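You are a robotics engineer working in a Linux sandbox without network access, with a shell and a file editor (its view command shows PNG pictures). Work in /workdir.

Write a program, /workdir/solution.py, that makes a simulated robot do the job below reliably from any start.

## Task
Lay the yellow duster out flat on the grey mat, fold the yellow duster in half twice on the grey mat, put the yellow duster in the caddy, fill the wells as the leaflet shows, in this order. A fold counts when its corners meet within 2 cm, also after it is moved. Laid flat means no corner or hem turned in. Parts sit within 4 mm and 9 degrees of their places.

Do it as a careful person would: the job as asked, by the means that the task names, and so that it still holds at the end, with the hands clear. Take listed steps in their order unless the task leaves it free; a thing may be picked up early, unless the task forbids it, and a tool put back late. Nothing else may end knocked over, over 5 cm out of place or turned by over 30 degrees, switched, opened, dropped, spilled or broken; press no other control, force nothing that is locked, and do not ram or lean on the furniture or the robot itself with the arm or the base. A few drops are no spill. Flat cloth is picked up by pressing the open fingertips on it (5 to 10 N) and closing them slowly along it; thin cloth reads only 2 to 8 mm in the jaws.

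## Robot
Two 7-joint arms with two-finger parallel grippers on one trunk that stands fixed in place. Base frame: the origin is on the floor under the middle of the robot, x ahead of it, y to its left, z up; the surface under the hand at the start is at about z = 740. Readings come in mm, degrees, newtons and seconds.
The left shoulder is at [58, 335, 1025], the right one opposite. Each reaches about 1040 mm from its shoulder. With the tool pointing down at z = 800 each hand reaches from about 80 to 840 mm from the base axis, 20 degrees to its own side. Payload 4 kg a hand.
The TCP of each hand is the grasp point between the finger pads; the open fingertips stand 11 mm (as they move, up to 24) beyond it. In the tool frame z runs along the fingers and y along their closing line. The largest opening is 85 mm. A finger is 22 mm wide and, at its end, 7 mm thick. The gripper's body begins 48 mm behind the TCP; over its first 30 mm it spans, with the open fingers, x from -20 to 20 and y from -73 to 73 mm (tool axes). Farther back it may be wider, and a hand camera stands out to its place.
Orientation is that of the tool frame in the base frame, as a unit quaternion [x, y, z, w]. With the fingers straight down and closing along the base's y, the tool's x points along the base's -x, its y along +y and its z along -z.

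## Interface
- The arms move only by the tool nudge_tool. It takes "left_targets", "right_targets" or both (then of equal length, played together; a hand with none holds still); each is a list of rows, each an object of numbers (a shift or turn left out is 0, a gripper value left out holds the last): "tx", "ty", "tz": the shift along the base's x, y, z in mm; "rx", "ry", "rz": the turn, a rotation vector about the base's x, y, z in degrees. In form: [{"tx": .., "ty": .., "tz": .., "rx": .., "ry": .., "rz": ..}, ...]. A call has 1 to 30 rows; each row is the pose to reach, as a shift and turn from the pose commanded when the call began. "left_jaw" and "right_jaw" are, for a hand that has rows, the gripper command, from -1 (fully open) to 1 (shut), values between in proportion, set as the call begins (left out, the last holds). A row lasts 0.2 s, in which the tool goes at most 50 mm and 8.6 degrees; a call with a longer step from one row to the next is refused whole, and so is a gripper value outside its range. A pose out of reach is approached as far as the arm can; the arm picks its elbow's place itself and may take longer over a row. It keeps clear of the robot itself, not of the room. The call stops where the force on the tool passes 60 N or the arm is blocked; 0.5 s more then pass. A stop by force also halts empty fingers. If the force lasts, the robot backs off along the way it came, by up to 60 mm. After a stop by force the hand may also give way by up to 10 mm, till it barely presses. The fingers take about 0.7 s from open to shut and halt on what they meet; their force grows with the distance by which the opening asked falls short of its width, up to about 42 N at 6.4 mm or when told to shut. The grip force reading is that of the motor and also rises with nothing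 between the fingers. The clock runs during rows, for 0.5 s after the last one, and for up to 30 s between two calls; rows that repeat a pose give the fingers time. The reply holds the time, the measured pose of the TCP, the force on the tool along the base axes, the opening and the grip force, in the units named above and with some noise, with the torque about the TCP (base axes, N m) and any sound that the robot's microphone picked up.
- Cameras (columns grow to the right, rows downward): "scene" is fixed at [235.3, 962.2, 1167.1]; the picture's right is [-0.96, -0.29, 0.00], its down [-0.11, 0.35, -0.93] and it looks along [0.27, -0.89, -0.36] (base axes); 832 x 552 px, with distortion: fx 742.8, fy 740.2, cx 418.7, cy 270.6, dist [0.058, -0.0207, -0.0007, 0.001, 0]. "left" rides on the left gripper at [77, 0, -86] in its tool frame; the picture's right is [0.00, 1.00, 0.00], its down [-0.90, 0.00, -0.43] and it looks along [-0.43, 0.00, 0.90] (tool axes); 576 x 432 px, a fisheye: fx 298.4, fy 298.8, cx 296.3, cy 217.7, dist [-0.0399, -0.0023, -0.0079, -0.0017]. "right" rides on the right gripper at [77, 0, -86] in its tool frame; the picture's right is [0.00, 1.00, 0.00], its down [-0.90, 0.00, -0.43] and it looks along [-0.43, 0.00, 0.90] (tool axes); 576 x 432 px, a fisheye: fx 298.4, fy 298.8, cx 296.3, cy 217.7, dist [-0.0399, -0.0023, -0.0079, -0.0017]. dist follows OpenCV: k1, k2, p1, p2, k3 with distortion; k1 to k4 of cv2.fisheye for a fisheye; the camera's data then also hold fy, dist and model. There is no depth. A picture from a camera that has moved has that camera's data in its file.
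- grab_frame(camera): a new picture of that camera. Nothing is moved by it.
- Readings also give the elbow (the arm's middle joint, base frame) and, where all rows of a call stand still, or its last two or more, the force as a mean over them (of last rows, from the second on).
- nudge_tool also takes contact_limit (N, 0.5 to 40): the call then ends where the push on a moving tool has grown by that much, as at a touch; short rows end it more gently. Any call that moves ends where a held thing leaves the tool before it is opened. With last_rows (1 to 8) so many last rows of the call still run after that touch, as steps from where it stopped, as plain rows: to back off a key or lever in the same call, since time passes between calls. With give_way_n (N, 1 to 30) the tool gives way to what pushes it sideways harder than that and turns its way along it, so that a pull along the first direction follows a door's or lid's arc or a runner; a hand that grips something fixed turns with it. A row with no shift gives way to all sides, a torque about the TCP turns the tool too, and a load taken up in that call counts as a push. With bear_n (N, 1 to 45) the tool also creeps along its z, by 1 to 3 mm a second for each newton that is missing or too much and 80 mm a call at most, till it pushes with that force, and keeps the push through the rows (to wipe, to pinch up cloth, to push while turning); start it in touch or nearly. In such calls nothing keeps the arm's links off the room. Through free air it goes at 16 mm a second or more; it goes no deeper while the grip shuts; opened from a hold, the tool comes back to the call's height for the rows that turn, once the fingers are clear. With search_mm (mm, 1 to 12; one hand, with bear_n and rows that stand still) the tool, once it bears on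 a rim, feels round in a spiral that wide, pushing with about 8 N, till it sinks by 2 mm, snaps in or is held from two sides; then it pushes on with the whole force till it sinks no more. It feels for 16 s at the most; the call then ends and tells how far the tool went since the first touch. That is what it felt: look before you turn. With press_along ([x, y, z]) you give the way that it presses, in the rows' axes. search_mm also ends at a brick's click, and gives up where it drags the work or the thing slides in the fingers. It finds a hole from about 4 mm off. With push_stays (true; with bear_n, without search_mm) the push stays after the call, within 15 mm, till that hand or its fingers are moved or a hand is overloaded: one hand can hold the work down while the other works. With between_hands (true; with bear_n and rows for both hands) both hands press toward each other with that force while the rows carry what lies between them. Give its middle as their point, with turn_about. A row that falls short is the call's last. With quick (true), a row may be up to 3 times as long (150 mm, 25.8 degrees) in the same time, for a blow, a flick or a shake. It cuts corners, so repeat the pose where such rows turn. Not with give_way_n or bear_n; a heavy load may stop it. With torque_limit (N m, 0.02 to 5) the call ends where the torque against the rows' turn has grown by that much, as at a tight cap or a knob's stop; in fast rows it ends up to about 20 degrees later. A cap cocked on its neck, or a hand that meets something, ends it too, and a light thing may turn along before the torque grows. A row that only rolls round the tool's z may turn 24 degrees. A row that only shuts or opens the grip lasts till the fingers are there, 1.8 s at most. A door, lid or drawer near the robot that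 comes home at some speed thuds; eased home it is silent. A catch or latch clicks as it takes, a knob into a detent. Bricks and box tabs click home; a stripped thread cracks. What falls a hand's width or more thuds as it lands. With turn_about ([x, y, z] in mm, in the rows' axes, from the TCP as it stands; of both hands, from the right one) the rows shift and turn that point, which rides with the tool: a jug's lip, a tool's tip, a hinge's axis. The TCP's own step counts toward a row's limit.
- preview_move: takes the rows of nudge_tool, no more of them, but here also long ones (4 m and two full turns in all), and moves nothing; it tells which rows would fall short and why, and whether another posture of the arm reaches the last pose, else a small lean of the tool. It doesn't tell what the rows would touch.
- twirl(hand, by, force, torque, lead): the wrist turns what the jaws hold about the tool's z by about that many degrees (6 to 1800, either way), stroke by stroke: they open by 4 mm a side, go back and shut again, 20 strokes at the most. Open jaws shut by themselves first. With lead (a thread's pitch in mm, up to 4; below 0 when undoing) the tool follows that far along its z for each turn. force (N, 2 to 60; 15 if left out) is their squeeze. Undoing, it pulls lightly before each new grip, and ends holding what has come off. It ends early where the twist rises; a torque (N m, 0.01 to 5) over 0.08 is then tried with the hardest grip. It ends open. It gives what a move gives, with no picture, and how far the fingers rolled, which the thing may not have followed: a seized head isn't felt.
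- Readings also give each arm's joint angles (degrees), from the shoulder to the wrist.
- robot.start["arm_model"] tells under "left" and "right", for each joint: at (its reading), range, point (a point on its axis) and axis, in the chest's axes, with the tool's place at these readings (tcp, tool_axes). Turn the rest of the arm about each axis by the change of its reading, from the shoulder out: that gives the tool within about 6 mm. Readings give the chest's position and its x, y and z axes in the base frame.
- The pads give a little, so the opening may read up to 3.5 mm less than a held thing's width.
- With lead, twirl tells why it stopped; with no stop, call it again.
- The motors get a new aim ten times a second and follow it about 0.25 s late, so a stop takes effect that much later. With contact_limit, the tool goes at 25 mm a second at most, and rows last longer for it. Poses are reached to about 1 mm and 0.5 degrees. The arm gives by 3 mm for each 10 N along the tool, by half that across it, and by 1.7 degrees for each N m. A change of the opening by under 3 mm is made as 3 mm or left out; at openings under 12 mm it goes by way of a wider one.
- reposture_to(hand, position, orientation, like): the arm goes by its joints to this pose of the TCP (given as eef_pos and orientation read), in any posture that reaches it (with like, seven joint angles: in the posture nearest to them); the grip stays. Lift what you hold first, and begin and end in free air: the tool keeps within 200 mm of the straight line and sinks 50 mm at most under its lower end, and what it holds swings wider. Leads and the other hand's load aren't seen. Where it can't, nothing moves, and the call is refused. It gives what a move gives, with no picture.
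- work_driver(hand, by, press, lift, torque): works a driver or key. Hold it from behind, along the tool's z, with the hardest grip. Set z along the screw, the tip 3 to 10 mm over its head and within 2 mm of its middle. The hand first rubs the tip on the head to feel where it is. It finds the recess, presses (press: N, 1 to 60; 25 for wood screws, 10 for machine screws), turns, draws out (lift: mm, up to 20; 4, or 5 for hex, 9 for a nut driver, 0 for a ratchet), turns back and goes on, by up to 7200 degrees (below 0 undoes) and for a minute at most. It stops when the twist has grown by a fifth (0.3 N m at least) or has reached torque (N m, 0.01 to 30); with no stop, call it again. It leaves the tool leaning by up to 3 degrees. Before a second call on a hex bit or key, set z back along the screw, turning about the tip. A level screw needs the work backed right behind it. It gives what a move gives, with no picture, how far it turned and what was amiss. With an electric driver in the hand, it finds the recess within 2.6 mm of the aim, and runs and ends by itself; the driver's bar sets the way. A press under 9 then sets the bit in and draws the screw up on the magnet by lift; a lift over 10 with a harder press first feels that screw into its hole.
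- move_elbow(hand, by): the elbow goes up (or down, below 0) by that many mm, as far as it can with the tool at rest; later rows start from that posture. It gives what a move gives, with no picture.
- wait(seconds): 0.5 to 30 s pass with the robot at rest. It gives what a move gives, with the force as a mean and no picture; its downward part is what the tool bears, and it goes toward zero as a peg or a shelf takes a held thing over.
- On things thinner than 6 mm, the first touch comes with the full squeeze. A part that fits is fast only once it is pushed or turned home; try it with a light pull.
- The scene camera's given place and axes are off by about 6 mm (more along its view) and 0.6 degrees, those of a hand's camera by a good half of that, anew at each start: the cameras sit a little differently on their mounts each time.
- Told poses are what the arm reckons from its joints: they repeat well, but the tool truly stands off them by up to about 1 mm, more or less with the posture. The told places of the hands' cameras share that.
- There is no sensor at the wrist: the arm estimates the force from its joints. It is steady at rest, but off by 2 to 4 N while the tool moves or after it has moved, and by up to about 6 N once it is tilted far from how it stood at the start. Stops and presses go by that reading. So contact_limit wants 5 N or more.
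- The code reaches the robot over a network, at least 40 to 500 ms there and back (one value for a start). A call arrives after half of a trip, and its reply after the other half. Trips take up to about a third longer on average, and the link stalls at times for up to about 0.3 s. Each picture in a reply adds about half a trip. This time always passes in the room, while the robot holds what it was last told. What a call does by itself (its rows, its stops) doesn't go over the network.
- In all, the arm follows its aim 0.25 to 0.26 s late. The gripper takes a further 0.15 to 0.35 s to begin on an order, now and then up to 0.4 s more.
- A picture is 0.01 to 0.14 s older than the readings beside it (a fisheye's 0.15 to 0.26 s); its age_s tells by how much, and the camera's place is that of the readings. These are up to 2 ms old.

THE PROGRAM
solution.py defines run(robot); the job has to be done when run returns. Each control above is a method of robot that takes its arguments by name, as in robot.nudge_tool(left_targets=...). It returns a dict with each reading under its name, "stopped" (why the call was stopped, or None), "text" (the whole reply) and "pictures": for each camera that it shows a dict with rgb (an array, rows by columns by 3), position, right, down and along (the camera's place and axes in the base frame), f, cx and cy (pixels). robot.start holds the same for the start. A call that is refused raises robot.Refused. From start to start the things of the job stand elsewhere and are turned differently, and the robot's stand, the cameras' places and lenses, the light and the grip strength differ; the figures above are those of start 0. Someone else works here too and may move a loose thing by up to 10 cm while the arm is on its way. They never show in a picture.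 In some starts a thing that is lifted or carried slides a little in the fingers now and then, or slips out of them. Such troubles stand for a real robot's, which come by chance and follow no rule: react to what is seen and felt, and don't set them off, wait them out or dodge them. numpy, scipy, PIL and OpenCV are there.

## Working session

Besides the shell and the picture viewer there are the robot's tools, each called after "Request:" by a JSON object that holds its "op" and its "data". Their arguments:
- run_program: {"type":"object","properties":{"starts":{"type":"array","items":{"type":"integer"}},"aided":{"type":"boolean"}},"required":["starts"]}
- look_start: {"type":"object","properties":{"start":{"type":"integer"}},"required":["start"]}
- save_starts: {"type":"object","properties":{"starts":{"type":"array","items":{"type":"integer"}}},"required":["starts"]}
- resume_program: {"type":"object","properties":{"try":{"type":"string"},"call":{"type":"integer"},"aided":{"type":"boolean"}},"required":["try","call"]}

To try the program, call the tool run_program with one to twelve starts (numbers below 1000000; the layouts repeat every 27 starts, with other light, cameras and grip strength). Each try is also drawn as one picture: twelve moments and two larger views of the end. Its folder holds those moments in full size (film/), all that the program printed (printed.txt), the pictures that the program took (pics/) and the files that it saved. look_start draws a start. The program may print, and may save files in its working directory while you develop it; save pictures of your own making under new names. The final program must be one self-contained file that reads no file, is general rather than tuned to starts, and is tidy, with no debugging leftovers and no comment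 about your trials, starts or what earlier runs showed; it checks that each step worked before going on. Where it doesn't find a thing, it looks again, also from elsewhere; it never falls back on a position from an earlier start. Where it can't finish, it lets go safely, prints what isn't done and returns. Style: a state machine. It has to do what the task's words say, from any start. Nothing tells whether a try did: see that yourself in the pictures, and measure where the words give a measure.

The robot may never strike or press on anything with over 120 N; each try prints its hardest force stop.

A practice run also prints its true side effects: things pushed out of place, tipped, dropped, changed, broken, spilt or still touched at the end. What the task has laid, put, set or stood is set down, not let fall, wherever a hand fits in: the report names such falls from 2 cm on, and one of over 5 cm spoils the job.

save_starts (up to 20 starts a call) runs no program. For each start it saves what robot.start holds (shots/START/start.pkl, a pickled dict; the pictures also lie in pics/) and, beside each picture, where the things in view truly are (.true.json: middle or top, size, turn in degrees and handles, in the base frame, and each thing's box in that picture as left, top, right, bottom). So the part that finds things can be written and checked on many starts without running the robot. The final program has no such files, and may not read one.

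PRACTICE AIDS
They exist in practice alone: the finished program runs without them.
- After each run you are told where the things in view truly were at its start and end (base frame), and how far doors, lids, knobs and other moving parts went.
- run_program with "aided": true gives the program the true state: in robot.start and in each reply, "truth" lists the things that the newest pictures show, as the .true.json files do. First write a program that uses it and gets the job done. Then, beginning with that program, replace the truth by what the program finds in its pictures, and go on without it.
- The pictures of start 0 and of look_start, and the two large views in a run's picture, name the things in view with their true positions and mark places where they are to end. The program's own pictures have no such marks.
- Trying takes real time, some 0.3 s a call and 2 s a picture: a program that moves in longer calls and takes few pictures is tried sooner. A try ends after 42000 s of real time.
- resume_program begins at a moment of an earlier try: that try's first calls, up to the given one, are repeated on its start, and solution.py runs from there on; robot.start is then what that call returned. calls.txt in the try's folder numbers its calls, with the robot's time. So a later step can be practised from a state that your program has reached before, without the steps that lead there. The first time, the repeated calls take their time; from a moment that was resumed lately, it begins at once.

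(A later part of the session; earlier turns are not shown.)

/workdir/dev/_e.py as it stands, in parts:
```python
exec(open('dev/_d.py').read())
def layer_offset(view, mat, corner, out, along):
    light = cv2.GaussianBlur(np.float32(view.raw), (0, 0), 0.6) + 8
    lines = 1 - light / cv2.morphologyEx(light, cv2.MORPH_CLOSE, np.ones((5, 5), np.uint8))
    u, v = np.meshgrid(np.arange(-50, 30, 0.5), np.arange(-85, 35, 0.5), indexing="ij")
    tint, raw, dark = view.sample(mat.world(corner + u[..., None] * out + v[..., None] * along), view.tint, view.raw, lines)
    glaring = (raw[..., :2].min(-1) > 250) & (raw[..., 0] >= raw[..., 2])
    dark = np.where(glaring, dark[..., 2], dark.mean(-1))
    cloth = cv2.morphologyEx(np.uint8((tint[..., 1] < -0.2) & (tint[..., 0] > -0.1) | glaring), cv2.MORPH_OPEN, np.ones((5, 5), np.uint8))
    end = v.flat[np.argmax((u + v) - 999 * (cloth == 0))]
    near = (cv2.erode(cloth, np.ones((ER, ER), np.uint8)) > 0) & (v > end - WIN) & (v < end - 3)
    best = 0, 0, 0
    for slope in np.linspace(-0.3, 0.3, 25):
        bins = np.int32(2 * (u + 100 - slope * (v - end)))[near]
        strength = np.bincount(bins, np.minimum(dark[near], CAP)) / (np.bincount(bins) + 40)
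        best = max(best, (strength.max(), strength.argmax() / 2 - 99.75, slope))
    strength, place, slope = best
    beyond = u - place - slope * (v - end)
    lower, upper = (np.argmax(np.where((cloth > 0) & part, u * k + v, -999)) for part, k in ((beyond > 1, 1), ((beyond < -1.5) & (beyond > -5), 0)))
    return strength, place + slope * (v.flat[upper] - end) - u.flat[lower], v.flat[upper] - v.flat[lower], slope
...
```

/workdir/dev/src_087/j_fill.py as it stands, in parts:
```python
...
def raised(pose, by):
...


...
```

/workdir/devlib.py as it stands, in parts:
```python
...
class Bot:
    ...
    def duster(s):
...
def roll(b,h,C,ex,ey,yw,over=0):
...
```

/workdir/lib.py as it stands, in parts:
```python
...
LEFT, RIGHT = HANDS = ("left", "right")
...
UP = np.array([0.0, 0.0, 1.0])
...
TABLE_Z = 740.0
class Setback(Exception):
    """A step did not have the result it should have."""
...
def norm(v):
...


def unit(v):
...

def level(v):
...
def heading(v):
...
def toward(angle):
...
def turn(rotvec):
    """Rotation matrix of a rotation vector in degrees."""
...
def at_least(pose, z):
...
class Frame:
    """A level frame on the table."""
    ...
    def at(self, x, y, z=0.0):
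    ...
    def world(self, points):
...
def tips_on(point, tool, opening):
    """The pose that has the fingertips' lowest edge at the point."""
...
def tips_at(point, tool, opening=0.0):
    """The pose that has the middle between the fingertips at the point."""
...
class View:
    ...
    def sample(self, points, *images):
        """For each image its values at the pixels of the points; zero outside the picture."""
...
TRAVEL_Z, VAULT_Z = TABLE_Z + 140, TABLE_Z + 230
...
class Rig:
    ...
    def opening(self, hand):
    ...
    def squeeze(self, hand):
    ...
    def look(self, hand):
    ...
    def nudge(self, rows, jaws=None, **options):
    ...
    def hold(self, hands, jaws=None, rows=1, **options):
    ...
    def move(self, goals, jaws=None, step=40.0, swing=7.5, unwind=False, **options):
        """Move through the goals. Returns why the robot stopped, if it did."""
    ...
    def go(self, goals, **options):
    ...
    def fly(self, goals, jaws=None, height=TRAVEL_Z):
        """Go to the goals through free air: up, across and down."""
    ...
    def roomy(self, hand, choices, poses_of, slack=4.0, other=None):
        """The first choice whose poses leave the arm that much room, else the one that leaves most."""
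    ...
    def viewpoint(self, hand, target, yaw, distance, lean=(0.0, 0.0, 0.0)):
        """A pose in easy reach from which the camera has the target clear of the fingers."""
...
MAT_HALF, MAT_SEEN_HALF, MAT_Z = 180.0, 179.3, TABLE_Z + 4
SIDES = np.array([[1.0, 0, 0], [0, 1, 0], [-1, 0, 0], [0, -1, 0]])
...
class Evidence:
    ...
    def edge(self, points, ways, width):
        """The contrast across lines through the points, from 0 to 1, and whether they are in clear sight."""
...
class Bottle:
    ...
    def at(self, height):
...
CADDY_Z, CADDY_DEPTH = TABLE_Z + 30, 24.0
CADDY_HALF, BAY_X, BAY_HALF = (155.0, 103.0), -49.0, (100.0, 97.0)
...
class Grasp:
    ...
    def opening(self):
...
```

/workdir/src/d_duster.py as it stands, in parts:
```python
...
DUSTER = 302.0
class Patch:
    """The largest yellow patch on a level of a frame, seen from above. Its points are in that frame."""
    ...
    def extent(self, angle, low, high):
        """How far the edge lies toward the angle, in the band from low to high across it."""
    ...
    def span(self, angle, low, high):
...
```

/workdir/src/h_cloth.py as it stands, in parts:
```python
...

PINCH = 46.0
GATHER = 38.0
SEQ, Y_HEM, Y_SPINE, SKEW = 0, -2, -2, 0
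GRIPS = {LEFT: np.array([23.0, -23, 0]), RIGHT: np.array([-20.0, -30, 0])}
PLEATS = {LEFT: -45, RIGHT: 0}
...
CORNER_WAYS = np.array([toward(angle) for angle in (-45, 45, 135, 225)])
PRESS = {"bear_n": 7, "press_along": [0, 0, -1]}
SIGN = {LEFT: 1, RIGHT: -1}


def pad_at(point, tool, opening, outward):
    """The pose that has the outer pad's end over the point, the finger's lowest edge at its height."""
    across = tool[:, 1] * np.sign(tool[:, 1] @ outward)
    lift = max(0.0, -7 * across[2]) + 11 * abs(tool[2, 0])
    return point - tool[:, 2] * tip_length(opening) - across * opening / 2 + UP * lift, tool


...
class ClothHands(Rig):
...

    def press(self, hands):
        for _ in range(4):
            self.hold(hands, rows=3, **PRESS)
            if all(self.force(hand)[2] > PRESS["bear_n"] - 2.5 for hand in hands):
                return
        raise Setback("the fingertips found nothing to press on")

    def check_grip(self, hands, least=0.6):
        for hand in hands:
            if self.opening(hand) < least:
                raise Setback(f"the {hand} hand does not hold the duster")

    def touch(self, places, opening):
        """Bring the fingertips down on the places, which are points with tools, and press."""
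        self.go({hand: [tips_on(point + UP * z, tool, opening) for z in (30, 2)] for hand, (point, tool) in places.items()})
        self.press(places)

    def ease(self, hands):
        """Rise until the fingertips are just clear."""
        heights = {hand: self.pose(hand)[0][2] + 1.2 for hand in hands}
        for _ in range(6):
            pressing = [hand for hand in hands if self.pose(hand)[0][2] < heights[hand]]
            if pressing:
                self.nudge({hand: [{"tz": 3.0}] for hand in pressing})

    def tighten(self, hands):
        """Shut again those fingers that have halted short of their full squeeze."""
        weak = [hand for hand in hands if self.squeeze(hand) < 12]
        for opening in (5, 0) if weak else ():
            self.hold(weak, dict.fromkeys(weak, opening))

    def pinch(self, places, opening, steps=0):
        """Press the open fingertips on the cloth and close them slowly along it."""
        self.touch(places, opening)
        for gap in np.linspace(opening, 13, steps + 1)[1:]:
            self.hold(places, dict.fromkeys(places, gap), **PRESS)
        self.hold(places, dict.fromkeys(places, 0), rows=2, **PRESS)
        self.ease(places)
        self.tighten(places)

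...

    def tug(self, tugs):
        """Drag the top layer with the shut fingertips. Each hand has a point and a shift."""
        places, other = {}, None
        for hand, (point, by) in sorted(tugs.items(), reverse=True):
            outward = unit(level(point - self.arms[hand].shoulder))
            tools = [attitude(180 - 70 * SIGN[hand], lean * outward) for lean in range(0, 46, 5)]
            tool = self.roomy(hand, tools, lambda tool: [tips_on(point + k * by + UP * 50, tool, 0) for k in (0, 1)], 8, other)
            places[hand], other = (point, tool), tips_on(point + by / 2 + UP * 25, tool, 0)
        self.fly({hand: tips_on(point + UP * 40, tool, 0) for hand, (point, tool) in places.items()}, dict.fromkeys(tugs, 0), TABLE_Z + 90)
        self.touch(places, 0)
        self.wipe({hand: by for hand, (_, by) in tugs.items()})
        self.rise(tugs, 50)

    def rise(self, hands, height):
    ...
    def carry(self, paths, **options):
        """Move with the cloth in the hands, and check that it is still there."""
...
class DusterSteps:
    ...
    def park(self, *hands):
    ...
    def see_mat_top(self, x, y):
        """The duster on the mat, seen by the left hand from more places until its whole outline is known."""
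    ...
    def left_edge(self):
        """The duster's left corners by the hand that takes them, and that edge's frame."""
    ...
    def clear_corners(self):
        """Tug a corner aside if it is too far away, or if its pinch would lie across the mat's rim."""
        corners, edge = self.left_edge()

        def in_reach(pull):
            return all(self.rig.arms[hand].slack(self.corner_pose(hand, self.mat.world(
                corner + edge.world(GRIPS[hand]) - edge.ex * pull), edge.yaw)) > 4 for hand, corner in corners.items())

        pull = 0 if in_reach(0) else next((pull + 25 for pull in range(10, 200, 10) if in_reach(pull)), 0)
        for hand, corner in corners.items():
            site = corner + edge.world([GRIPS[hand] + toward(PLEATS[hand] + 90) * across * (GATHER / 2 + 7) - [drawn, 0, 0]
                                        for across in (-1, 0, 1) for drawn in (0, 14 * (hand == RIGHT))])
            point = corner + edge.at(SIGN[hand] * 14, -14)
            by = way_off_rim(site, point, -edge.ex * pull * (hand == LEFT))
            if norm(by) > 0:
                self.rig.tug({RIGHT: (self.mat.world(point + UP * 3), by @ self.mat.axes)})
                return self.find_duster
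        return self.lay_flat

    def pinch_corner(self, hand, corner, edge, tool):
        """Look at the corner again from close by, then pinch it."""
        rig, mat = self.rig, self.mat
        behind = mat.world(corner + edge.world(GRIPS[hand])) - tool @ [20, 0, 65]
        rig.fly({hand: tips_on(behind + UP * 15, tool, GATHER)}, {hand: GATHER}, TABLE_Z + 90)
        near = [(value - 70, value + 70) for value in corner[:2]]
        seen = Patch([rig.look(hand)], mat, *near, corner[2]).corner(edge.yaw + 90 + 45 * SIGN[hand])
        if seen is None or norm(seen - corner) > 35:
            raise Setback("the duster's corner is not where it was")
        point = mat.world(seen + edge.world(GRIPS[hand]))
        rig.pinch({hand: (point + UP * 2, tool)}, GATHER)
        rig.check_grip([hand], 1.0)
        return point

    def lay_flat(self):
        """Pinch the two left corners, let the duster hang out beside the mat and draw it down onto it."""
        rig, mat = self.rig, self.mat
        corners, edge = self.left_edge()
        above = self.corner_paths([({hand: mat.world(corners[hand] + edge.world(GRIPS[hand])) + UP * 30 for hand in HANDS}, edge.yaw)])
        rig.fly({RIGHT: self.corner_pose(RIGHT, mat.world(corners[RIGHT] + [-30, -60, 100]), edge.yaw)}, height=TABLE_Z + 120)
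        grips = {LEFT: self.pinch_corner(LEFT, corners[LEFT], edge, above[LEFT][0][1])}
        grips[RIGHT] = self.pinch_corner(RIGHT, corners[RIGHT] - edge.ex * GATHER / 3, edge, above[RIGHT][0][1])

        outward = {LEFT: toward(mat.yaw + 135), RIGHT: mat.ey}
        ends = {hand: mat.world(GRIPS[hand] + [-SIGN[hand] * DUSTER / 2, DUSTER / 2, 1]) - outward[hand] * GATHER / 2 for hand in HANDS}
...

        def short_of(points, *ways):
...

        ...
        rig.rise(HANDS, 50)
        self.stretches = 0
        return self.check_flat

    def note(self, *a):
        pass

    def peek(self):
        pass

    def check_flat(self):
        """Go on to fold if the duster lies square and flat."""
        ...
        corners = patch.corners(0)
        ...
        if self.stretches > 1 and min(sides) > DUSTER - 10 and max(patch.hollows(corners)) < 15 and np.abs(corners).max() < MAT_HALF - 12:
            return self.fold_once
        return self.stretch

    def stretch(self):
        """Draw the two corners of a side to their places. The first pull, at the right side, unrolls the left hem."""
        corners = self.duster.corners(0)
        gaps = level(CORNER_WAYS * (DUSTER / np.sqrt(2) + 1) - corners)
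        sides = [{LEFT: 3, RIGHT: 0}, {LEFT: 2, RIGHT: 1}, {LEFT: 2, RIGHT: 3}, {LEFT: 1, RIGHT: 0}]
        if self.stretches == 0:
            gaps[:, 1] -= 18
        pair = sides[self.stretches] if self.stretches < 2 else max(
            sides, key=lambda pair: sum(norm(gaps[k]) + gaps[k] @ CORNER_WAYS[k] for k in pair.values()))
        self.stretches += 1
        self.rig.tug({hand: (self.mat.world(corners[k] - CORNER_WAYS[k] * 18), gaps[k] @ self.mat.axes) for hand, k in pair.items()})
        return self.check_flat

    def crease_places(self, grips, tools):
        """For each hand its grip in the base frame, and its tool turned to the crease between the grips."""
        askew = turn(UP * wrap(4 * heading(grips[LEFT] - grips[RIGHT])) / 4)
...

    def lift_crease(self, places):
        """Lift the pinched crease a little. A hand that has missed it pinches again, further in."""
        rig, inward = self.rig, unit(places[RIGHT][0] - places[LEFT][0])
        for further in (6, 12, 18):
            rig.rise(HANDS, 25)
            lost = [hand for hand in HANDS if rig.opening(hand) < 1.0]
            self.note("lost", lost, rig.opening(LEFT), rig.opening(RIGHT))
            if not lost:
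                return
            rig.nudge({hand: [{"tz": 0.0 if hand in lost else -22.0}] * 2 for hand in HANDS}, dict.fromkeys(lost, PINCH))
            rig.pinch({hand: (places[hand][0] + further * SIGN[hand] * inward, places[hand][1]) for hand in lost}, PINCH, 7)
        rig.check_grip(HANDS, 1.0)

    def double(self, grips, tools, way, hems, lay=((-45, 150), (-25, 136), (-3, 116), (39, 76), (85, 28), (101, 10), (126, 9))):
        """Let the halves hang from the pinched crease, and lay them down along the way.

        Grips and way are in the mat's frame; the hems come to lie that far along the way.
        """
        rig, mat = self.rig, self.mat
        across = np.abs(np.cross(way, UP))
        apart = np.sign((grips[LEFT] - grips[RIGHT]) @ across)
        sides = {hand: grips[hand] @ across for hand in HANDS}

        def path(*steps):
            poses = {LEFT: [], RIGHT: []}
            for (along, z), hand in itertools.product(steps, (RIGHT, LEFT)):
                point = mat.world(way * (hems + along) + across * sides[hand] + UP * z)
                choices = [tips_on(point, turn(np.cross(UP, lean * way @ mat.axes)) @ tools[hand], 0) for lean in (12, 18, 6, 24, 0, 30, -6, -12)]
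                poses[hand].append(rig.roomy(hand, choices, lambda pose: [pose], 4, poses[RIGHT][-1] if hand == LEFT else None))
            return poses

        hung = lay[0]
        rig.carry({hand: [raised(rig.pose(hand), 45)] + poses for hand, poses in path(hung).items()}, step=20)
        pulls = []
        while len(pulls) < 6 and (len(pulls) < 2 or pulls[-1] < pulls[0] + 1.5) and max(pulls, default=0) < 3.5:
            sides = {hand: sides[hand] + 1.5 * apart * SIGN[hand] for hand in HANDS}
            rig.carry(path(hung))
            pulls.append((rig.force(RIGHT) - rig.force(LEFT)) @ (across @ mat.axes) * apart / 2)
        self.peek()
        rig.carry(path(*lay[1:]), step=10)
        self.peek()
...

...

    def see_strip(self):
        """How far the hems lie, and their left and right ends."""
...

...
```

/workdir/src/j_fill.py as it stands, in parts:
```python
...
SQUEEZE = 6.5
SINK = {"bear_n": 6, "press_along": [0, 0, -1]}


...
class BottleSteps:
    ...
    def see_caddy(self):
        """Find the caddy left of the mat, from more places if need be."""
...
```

```bash
cd /workdir; cp -r src dev/src_before_103; cat >> src/d_duster.py <<'E'


def layer_offset(view, mat, corner, out, along):
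    """How far the upper layer's corner lies beyond the lower one's, outward and along one edge.

    Seen aslant, that edge is a thin dark line on the lower layer. Also returns how clear the line is.
    """
    light = cv2.GaussianBlur(np.float32(view.raw), (0, 0), 0.6) + 8
    lines = 1 - light / cv2.morphologyEx(light, cv2.MORPH_CLOSE, np.ones((5, 5), np.uint8))
    u, v = np.meshgrid(np.arange(-50, 30, 0.5), np.arange(-85, 35, 0.5), indexing="ij")
    tint, raw, dark = view.sample(mat.world(corner + u[..., None] * out + v[..., None] * along), view.tint, view.raw, lines)
    glaring = (raw[..., :2].min(-1) > 250) & (raw[..., 0] >= raw[..., 2])
    dark = np.minimum(np.where(glaring, dark[..., 2], dark.mean(-1)), 0.07)
    cloth = cv2.morphologyEx(np.uint8((tint[..., 1] < -0.2) & (tint[..., 0] > -0.1) | glaring), cv2.MORPH_OPEN, np.ones((5, 5), np.uint8))

    def farthest(reach, part=True):
        return np.argmax(np.where((cloth > 0) & part, reach, -np.inf))

    end = v.flat[farthest(u + v)]
    near = (cv2.erode(cloth, np.ones((7, 7), np.uint8)) > 0) & (v > end - 50) & (v < end - 3)
    best = 0, 0, 0
    for slope in np.linspace(-0.3, 0.3, 25):
        bins = np.int32(2 * (u + 100 - slope * (v - end)))[near]
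        strength = np.bincount(bins, dark[near], 400) / (np.bincount(bins, None, 400) + 40)
        best = max(best, (strength.max(), strength.argmax() / 2 - 99.75, slope))
    strength, place, slope = best
    beyond = u - place - slope * (v - end)
    lower, upper = farthest(u + v, beyond > 1), farthest(v, np.abs(beyond + 3.25) < 1.75)
    return place + slope * (v.flat[upper] - end) - u.flat[lower], v.flat[upper] - v.flat[lower], strength
E
python - <<'E'
s=open('src/h_cloth.py').read()
def cut(s,a,b,new=''):
    i=s.index(a); j=s.index(b,i) if b else len(s); return s[:i]+new+s[j:]
def rep(s,a,b):
    assert s.count(a)==1,(a,s.count(a)); return s.replace(a,b)
s=rep(s,"SEQ, Y_HEM, Y_SPINE, SKEW = 0, -2, -2, 0\n","TAB = 34.0\n")
s=cut(s,"    def press(self, hands):","    def check_grip",'''    def press(self, hands, force=7):
        for _ in range(4):
            self.hold(hands, rows=3, **pressing(force))
            if all(self.force(hand)[2] > force - 2.5 for hand in hands):
                return
        raise Setback("the fingertips found nothing to press on")

''')
s=rep(s,'PRESS = {"bear_n": 7, "press_along": [0, 0, -1]}\n','')
s=rep(s,"def pad_at(point",'''def pressing(force=7):
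    return {"bear_n": force, "press_along": [0, 0, -1]}


def pad_at(point''')
s=rep(s,"def touch(self, places, opening):","def touch(self, places, opening, force=7):")
s=rep(s,"        self.press(places)\n\n    def ease","        self.press(places, force)\n\n    def ease")
s=cut(s,"            pressing = [hand","\n    def tighten",'''            low = [hand for hand in hands if self.pose(hand)[0][2] < heights[hand]]
            if low:
                self.nudge({hand: [{"tz": 3.0}] for hand in low})
''')
s=cut(s,"    def pinch(self","    def tug(self",'''    def pinch(self, places, opening, steps=0, force=7):
        """Press the open fingertips on the cloth and close them slowly along it."""
        self.touch(places, opening, force)
        for gap in np.linspace(opening, 13, steps + 1)[1:]:
            self.hold(places, dict.fromkeys(places, gap), **pressing(force))
        self.hold(places, dict.fromkeys(places, 0), rows=2, **pressing(force))
        self.ease(places)
        self.tighten(places)

    def pinch_edge(self, hand, edge, tool, outward, opening):
        """Pinch all layers at an edge: one fingertip pins them, while the other sweeps the edge up to it."""
        pose = pad_at(edge + outward * (GATHER - TAB), tool, opening, outward)
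        self.fly({hand: raised(pose, 40)}, {hand: opening})
        self.go({hand: [raised(pose, z) for z in (20, 1)]})
        self.press([hand])
        gaps = [*np.linspace(opening, 13, 5), 0]
        for last, gap in zip(gaps, gaps[1:]):
            by = outward * (max(gap, 2) - last) / 2
            self.nudge({hand: [{"tx": by[0] * k, "ty": by[1] * k} for k in ((0, 1) if gap else (0, 0.5, 1))]}, {hand: gap}, **pressing())
        self.ease([hand])
        self.tighten([hand])

    def wipe(self, shifts):
        """Slide the fingertips along the cloth, pressing on it."""
        count = int(max(norm(by) for by in shifts.values()) / 8) + 1
        shares = np.minimum(np.arange(1, count + 2) / count, 1)[:30]
        self.nudge({hand: [{"tx": by[0] * k, "ty": by[1] * k} for k in shares] for hand, by in shifts.items()}, **pressing())

    def pat(self, hand, point, tool, by=None):
        """Press the shut fingertips on the point, and slide them if a shift is given."""
        pose = tips_on(point, tool, 0)
        self.fly({hand: raised(pose, 30)}, {hand: 0}, TABLE_Z + 70)
        self.go({hand: raised(pose, 2)}, step=8)
        self.press([hand])
        if by is not None:
            self.wipe({hand: by})
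        self.rise([hand], 30)

''')
s=cut(s,"    def pinch_corner(self","    def lay_flat",'''    def pinch_corner(self, hand, corner, edge, tool):
        """Look at the corner again from close by, then pinch it; harder, if it is not caught."""
        rig, mat = self.rig, self.mat
        behind = mat.world(corner + edge.world(GRIPS[hand])) - tool @ [20, 0, 65]
        for force in (7, 10, 10):
            rig.fly({hand: tips_on(behind + UP * 15, tool, GATHER)}, {hand: GATHER}, TABLE_Z + 90)
            near = [(value - 70, value + 70) for value in corner[:2]]
            seen = Patch([rig.look(hand)], mat, *near, corner[2]).corner(edge.yaw + 90 + 45 * SIGN[hand])
            if seen is None or norm(seen - corner) > 35:
                raise Setback("the duster's corner is not where it was")
            point = mat.world(seen + edge.world(GRIPS[hand]))
            rig.pinch({hand: (point + UP * 2, tool)}, GATHER, force=force)
            if rig.opening(hand) > 1.0:
                return point
        raise Setback(f"the {hand} hand did not catch its corner of the duster")

''')
s=rep(s,"""        corners, edge = self.left_edge()
        above =""","""        corners, edge = self.left_edge()
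        if norm(corners[LEFT] - corners[RIGHT]) < DUSTER - 60:
            raise Setback("the duster's left edge is not spread out")
        above =""")
s=rep(s,"        self.stretches = 0\n        return self.check_flat\n\n    def note","        self.stretches = self.folds = 0\n        return self.check_flat\n\n    def note")
s=rep(s,"""            return self.fold_once
        return self.stretch
""","""            return self.fold_once
        if self.stretches > 15:
            raise Setback("the duster does not come flat")
        return self.untuck if self.stretches % 4 == 3 and min(sides) < DUSTER - 20 else self.stretch

    def untuck(self):
        \"\"\"Drag the cloth away from the corner that is missing most: what is tucked under there stays behind.\"\"\"
        corners = np.array(self.duster.corners(0))
        before, across, after = (np.roll(corners, k, 0) for k in (1, 2, 3))
        k = np.argmin(np.abs(norm(before - across) - DUSTER) + np.abs(norm(after - across) - DUSTER)
                      + np.abs(norm(after - before) - DUSTER * np.sqrt(2)))
        place = before[k] + after[k] - across[k]
        depth, way = min(norm(corners[k] - place), 60), unit(unit(corners[k] - place) - CORNER_WAYS[k])
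        self.note("untuck", k, round(depth), way.round(2))
        self.stretches += 1
        self.rig.tug({LEFT if place[1] > 0 else RIGHT: (self.mat.world(place + way * (2 * depth + 30)), way * (1.3 * depth + 25) @ self.mat.axes)})
        return self.check_flat
""")
s=cut(s,"    def crease_places","    def see_strip",'''    def lift_crease(self, places):
        """Lift the pinched crease a little. A hand that has missed it pinches again, further in."""
        rig, inward = self.rig, unit(places[RIGHT][0] - places[LEFT][0])
        for further in (6, 12, 18):
            rig.rise(HANDS, 25)
            lost = [hand for hand in HANDS if rig.opening(hand) < 1.0]
            self.note("lost", lost, rig.opening(LEFT), rig.opening(RIGHT))
            if not lost:
                return
            rig.nudge({hand: [{"tz": 0.0 if hand in lost else -22.0}] * 2 for hand in HANDS}, dict.fromkeys(lost, PINCH))
            rig.pinch({hand: (places[hand][0] + further * SIGN[hand] * inward, places[hand][1]) for hand in lost}, PINCH, 7)
        rig.check_grip(HANDS, 1.0)

    def lay_crease(self, sides, tools):
        """Let the halves hang from the crease, draw that taut, and lay them down toward the robot."""
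        rig, mat = self.rig, self.mat
        hems = -np.clip(mat.origin[0] - 580, 0, 24)

        def path(*steps):
            poses = {LEFT: [], RIGHT: []}
            for (back, z), hand in itertools.product(steps, (RIGHT, LEFT)):
                choices = [tips_on(mat.at(hems - back, sides[hand], z), turn(-lean * mat.ey) @ tools[hand], 0)
                           for lean in (12, 18, 6, 24, 0, 30, -6, -12)]
                poses[hand].append(rig.roomy(hand, choices, lambda pose: [pose], 4, poses[RIGHT][-1] if hand == LEFT else None))
            return poses

        hung, pulls = (-45, 150), []
        rig.carry({hand: [raised(rig.pose(hand), 45)] + poses for hand, poses in path(hung).items()}, step=20)
        while len(pulls) < 6 and (len(pulls) < 2 or pulls[-1] < pulls[0] + 1.5) and max(pulls, default=0) < 3.5:
            sides = {hand: sides[hand] + 1.5 * SIGN[hand] for hand in HANDS}
            rig.carry(path(hung))
            pulls.append((rig.force(RIGHT) - rig.force(LEFT)) @ mat.ey / 2)
        rig.carry(path((-25, 136), (-3, 116), (39, 76), (85, 28), (101, 10), (126, 9)), step=10)
        rig.move(path((134, 12)), dict.fromkeys(HANDS, 22), step=4)
        rig.move(path((162, 16), (166, 80)), step=10)

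    def fold_once(self):
        """Fold by the middles of the side edges. The far half comes on top, the hems to the mat's middle."""
        rig, mat, patch = self.rig, self.mat, self.duster
        corners = patch.corners()
        grips = {LEFT: (corners[1] + corners[2]) / 2, RIGHT: (corners[0] + corners[3]) / 2}
        for hand, grip in grips.items():
            grip[1] = SIGN[hand] * (patch.extent(90 * SIGN[hand], grip[0] - 35, grip[0] + 35) - 14)
        tools, askew = {LEFT: mat.tool(90), RIGHT: mat.tool(270)}, turn(UP * (heading(grips[LEFT] - grips[RIGHT]) - 90))
        places = {hand: (mat.world(grips[hand]), askew @ tools[hand]) for hand in HANDS}
        rig.fly({hand: tips_on(point + UP * 50, tool, PINCH) for hand, (point, tool) in places.items()}, dict.fromkeys(HANDS, PINCH))
        rig.pinch(places, PINCH, 7)
        self.lift_crease(places)
        self.lay_crease({hand: grip[1] for hand, grip in grips.items()}, tools)
        self.folds, self.tugs = 1, 0
        return self.check_strip

''')
s=cut(s,"    def see_strip",None,'''    def strip_ends(self):
        """The ends of the hems, by the hand on their side."""
        patch = self.duster
        hem = patch.extent(0, -100, 100)
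        ends = patch.outline[patch.outline[:, 0] > hem - 45, 1]
        if abs(patch.span(0, -100, 100) - DUSTER / 2) > 30 or abs(np.ptp(ends) - DUSTER) > 45:
            raise Setback("the duster is not folded in half")
        return {hand: np.array([hem, np.percentile(ends, 50 + 47 * SIGN[hand]), 2.5]) for hand in HANDS}

    def check_strip(self):
        """Tug the upper half until it lies a little to the right of the lower one, as the next fold wants it."""
        rig, mat = self.rig, self.mat
        self.duster = self.see_mat_top(-75, 0)
        ends, sights = self.strip_ends(), {hand: mat.yaw + 45 * SIGN[hand] for hand in HANDS}
        rig.fly({hand: rig.viewpoint(hand, mat.world(ends[hand]), sights[hand] + 180, 140, -40 * toward(sights[hand])) for hand in HANDS},
                dict.fromkeys(HANDS, 0))
        y, left_x, clear = layer_offset(rig.look(LEFT), mat, ends[LEFT], SIDES[1], SIDES[0])
        y, left_x = (y, left_x) if clear > 0.015 else (0, 4)
        right_x, _, clear = layer_offset(rig.look(RIGHT), mat, ends[RIGHT], SIDES[0], SIDES[3])
        right_x = right_x if clear > 0.028 else 6
        shifts = {LEFT: np.array([-1.15 * left_x, -9.5 - y, 0]), RIGHT: np.array([-5 - right_x, -9.5 - y, 0])}
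        self.note("strip", round(left_x), round(y), round(right_x))
        if np.abs(list(shifts.values())).max() < 4.5 + max(self.tugs - 1, 0) or self.tugs > 4:
            return self.fold_twice
        self.tugs += 1
        rig.tug({hand: (mat.world(ends[hand] + [-65, -35 * SIGN[hand] + min(y, 0) * (hand == LEFT), 0]), (by + 1.3 * unit(by)) @ mat.axes)
                 for hand, by in shifts.items()})
        return self.check_strip

    def fold_twice(self):
        """Pinch the middle of the left end, and carry it over to the right end."""
        rig, mat, patch = self.rig, self.mat, self.duster
        start, goal = (end.copy() for end in self.strip_ends().values())
        for end, sign, back in ((start, 1, 86), (goal, -1, 83)):
            end[0] = patch.extent(0, *(end[1] - 25 * sign + np.array([-15, 15]))) - back
            end[1:] = sign * patch.extent(90 * sign, end[0] - 8, end[0] + 8), 0
        rig.fly({LEFT: (mat.at(-60, 430, 260), mat.tool(130))})
        rig.pinch_edge(RIGHT, mat.world(start), mat.tool(180, 0, -2), mat.ey, GATHER)
        self.note("grip", rig.opening(RIGHT))
        rig.check_grip([RIGHT], 2.3)
        start, goal = start - [0, TAB, 0], goal + [0, TAB + 1, 0]

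        def over(angle):
            sin, cos = np.sin(angle), np.cos(angle)
            point = (start + goal + (start - goal) * cos * (1 - 0.06 * sin)) / 2 + UP * max(104 * sin, 30 * (cos < 0))
            return tips_at(mat.world(point), mat.tool(180, 0, 10 * angle / np.pi))

        rig.carry({RIGHT: [over(angle) for angle in np.radians(range(15, 181, 15))]}, step=10, swing=2)
        place, tool = over(np.pi)
        rig.move({RIGHT: (place - mat.ey * 4, tool)}, {RIGHT: 44}, step=4)
        rig.move({RIGHT: (place - mat.ey * 60, tool)}, step=6)
        rig.move({RIGHT: (place - mat.ey * 70 + UP * 50, tool)}, step=15)
        self.folds = 2
        return self.smooth_packet

    def see_packet(self):
        self.duster = patch = self.see_mat_top(-75, -60)
        self.note("packet", np.round(patch.size), round(patch.yaw))
        if not is_quarter(patch) or patch.corner(-45) is None:
            raise Setback("the duster is not folded twice")
        return patch

    def smooth_packet(self):
        """Press down the top corner, which the pinch has curled, and draw the top layer taut."""
        rig, mat = self.rig, self.mat
        corner = level(self.see_packet().corner(-45))
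        self.park(LEFT)
        rig.pat(RIGHT, mat.world(corner + [-14, 14, 7]), mat.tool(225))
        self.patted()
        rig.pat(RIGHT, mat.world(corner + [-25, 30, 7]), mat.tool(135), -8 * mat.ey)
        return self.stow

    def patted(self):
        pass

    def take_packet(self, fold):
        rig, mat = self.rig, self.mat
        rig.pinch_edge(LEFT, fold, mat.tool(180, 0, -4), mat.ey, STOW_PINCH)
        self.note("grip", rig.opening(LEFT))
        rig.check_grip([LEFT], 1.2)
        return fold - mat.ey * (STOW_PINCH - 4), 62

    def stow(self):
        """Take the duster by its fold, and draw it into the caddy's bay."""
        rig, mat = self.rig, self.mat
        x, y, _ = self.see_packet().centre
        self.see_caddy()
        bay = Frame(self.caddy.at(BAY_X, 0, -CADDY_DEPTH), self.caddy.yaw)
        rig.fly({LEFT: rig.viewpoint(LEFT, mat.at(x, y + 75), 180, 220)}, {LEFT: 50})
        grip, end = self.take_packet(mat.at(x, Patch([rig.look(LEFT)], mat, (-300, 300), (-300, 300), 12).extent(90, x - 15, x + 15)))

        def path(*steps):
            return {LEFT: [tips_at(bay.at(0, y, z), bay.tool(180, 0, -lean)) for y, z, lean in steps]}

        rig.carry({LEFT: tips_at(level(grip) + UP * (MAT_Z + 45), mat.tool(180, 0, -45))}, step=10)
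        rig.carry(path((-120, 48, 45), (-20, 48, 35)), step=12)
        rig.carry(path((end - 22, 35, 20), (end, 14, 10)), step=10)
        rig.move(path((end, 20, 10)), {LEFT: 20}, step=4)
        rig.move(path((78, 45, 10), (84, 120, 0)), step=12)
        return self.check_stowed

    def check_stowed(self):
        """Go on to the bottles if the duster lies folded in the bay."""
        view = self.see_caddy()[-1].view
        patch = Patch([view], Frame(self.caddy.at(BAY_X, 0, -CADDY_DEPTH), self.caddy.yaw), (-150, 150), (-200, 150), 8)
        self.note("stowed", np.round(patch.size), patch.centre.round(), np.abs(patch.outline[:, :2]).max(0))
        if not is_quarter(patch) or (np.abs(patch.outline[:, :2]) > np.add(BAY_HALF, 6)).any():
            raise Setback("the duster does not lie folded in the caddy")
        self.stowed = True
        return self.find_bottles

    def put_duster_down(self):
        """Lower the hands that hold cloth, open them and lift them clear."""
        rig = self.rig
        holding = [hand for hand in HANDS if 0.6 < rig.opening(hand) < 9 and rig.squeeze(hand) > 3]
        if holding:
            rig.move({hand: tips_on(np.r_[rig.pose(hand)[0][:2], MAT_Z + 12], rig.pose(hand)[1], 0) for hand in holding}, step=5, contact_limit=7)
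            rig.hold(holding, dict.fromkeys(holding, GATHER), rows=2)
        rig.move({hand: at_least(rig.pose(hand), TRAVEL_Z) for hand in HANDS}, step=15)

    def recover_duster(self):
        """Let go of the duster, and go on from the way it lies."""
        self.put_duster_down()
        try:
            patch = self.see_mat_top(-10, 0)
        except Setback:
            return self.check_stowed if self.folds == 2 else self.find_duster
        if np.abs(patch.centre[:2]).max() > MAT_HALF - 30:
            return self.check_stowed if self.folds == 2 else self.find_duster
        if self.folds and is_quarter(patch):
            return self.smooth_packet
        if self.folds and patch.area < 0.62 * DUSTER ** 2:
            self.tugs = 0
            return self.check_strip
        self.folds, self.stretches = 0, 2
        return self.check_flat
''')
s=s.replace("PINCH = 46.0\n","PINCH = 46.0\nSTOW_PINCH = 46.0\n",1)
s=rep(s,"    def peek(self):\n        pass\n\n","")
open('src/h_cloth.py','w').write(s)
d=open('src/d_duster.py').read()
d=rep(d,"def layer_offset(","def is_quarter(patch):\n    return np.abs(np.subtract(patch.size, DUSTER / 2)).max() < 35\n\n\ndef layer_offset(")
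open('src/d_duster.py','w').write(d)
j=open('src/j_fill.py').read()
j=rep(j,"        self.peek()\n","")
j=rep(j,'SINK = {"bear_n": 6, "press_along": [0, 0, -1]}\n','')
j=rep(j,"**SINK","**pressing(6)")
open('src/j_fill.py','w').write(j)
E
grep -n "cross(UP, lean" dev/src_before_103/h_cloth.py; python -c "
import numpy as np
print(np.cross([0,0,1],[-1,0,0]))"
```

```text
287:                choices = [tips_on(point, turn(np.cross(UP, lean * way @ mat.axes)) @ tools[hand], 0) for lean in (12, 18, 6, 24, 0, 30, -6, -12)]
[ 0 -1  0]
```

```bash
cd /workdir && wc -l src/*.py && cat src/y_job.py && cat build.py
```

```text
   99 src/a_geometry.py
  339 src/b_robot.py
  127 src/c_mat.py
  101 src/d_duster.py
   86 src/e_fit.py
   46 src/e_things.py
   74 src/f_caddy.py
   87 src/g_bottles.py
  479 src/h_cloth.py
  125 src/i_plan.py
  195 src/j_fill.py
   48 src/y_job.py
 1806 total
# ---------------------------------------------------------------- the state machine

class Job(DusterSteps, BottleSteps):
    """Each state is a method that returns the next one."""

    def __init__(self, robot):
        self.rig = ClothHands(robot)
        self.first_views = {hand: self.rig.view(hand, robot.start["pictures"][hand]) for hand in HANDS}
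        self.mat = self.duster = None
        self.stretches = self.smoothings = 0
        self.caddy = self.leaflet = self.held = self.grasp = self.goal = self.roll = None
        self.bottles, self.filled, self.failed = {}, [], []

    def survey(self):
        """Find the mat, and calibrate both hands' cameras on it."""
        rig, views = self.rig, list(self.first_views.values())
        for view in views:
            view.camera.balance([view])
        self.mat = guess_mat(views)
        if self.mat is None:
            raise Setback("the mat was not found")
        rig.repose(LEFT, rig.viewpoint(LEFT, self.mat.at(0, 330), 130, 330))
        rig.repose(RIGHT, rig.viewpoint(RIGHT, self.mat.origin, 150, 380))
        views += [rig.look(RIGHT), rig.look_at(RIGHT, self.mat.at(0, -30), 310, 350)]
        self.park(RIGHT)
        views += [rig.look_at(LEFT, self.mat.origin, yaw, distance) for yaw, distance in ((230, 380), (60, 340))]
        for camera in rig.cameras.values():
            camera.balance([view for view in views if view.camera is camera])
        self.mat = fit_mat(views, self.mat, list(rig.cameras.values()))
        self.park(LEFT)
        return self.find_duster

    def run(self):
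        state = self.survey
        for _ in range(60):
            if not state:
                return
            try:
                state = state()
            except Setback as setback:
                print(f"{state.__name__}: {setback}")
                if not self.bottles or len(self.failed) > 5:
                    return
                state = self.recover


def run(robot):
    Job(robot).run()
"""python build.py [devfile ...]  -> solution.py (src/[a-y]_*.py, then dev files)"""
import glob,sys
parts=[open(f).read().strip('\n') for f in sorted(glob.glob('/workdir/src/[a-y]_*.py'))]
open('/workdir/lib.py','w').write('\n\n\n'.join(parts)+'\n')
parts+=[open(f).read().strip('\n') for f in sys.argv[1:]]
open('/workdir/solution.py','w').write('\n\n\n'.join(parts)+'\n')
```

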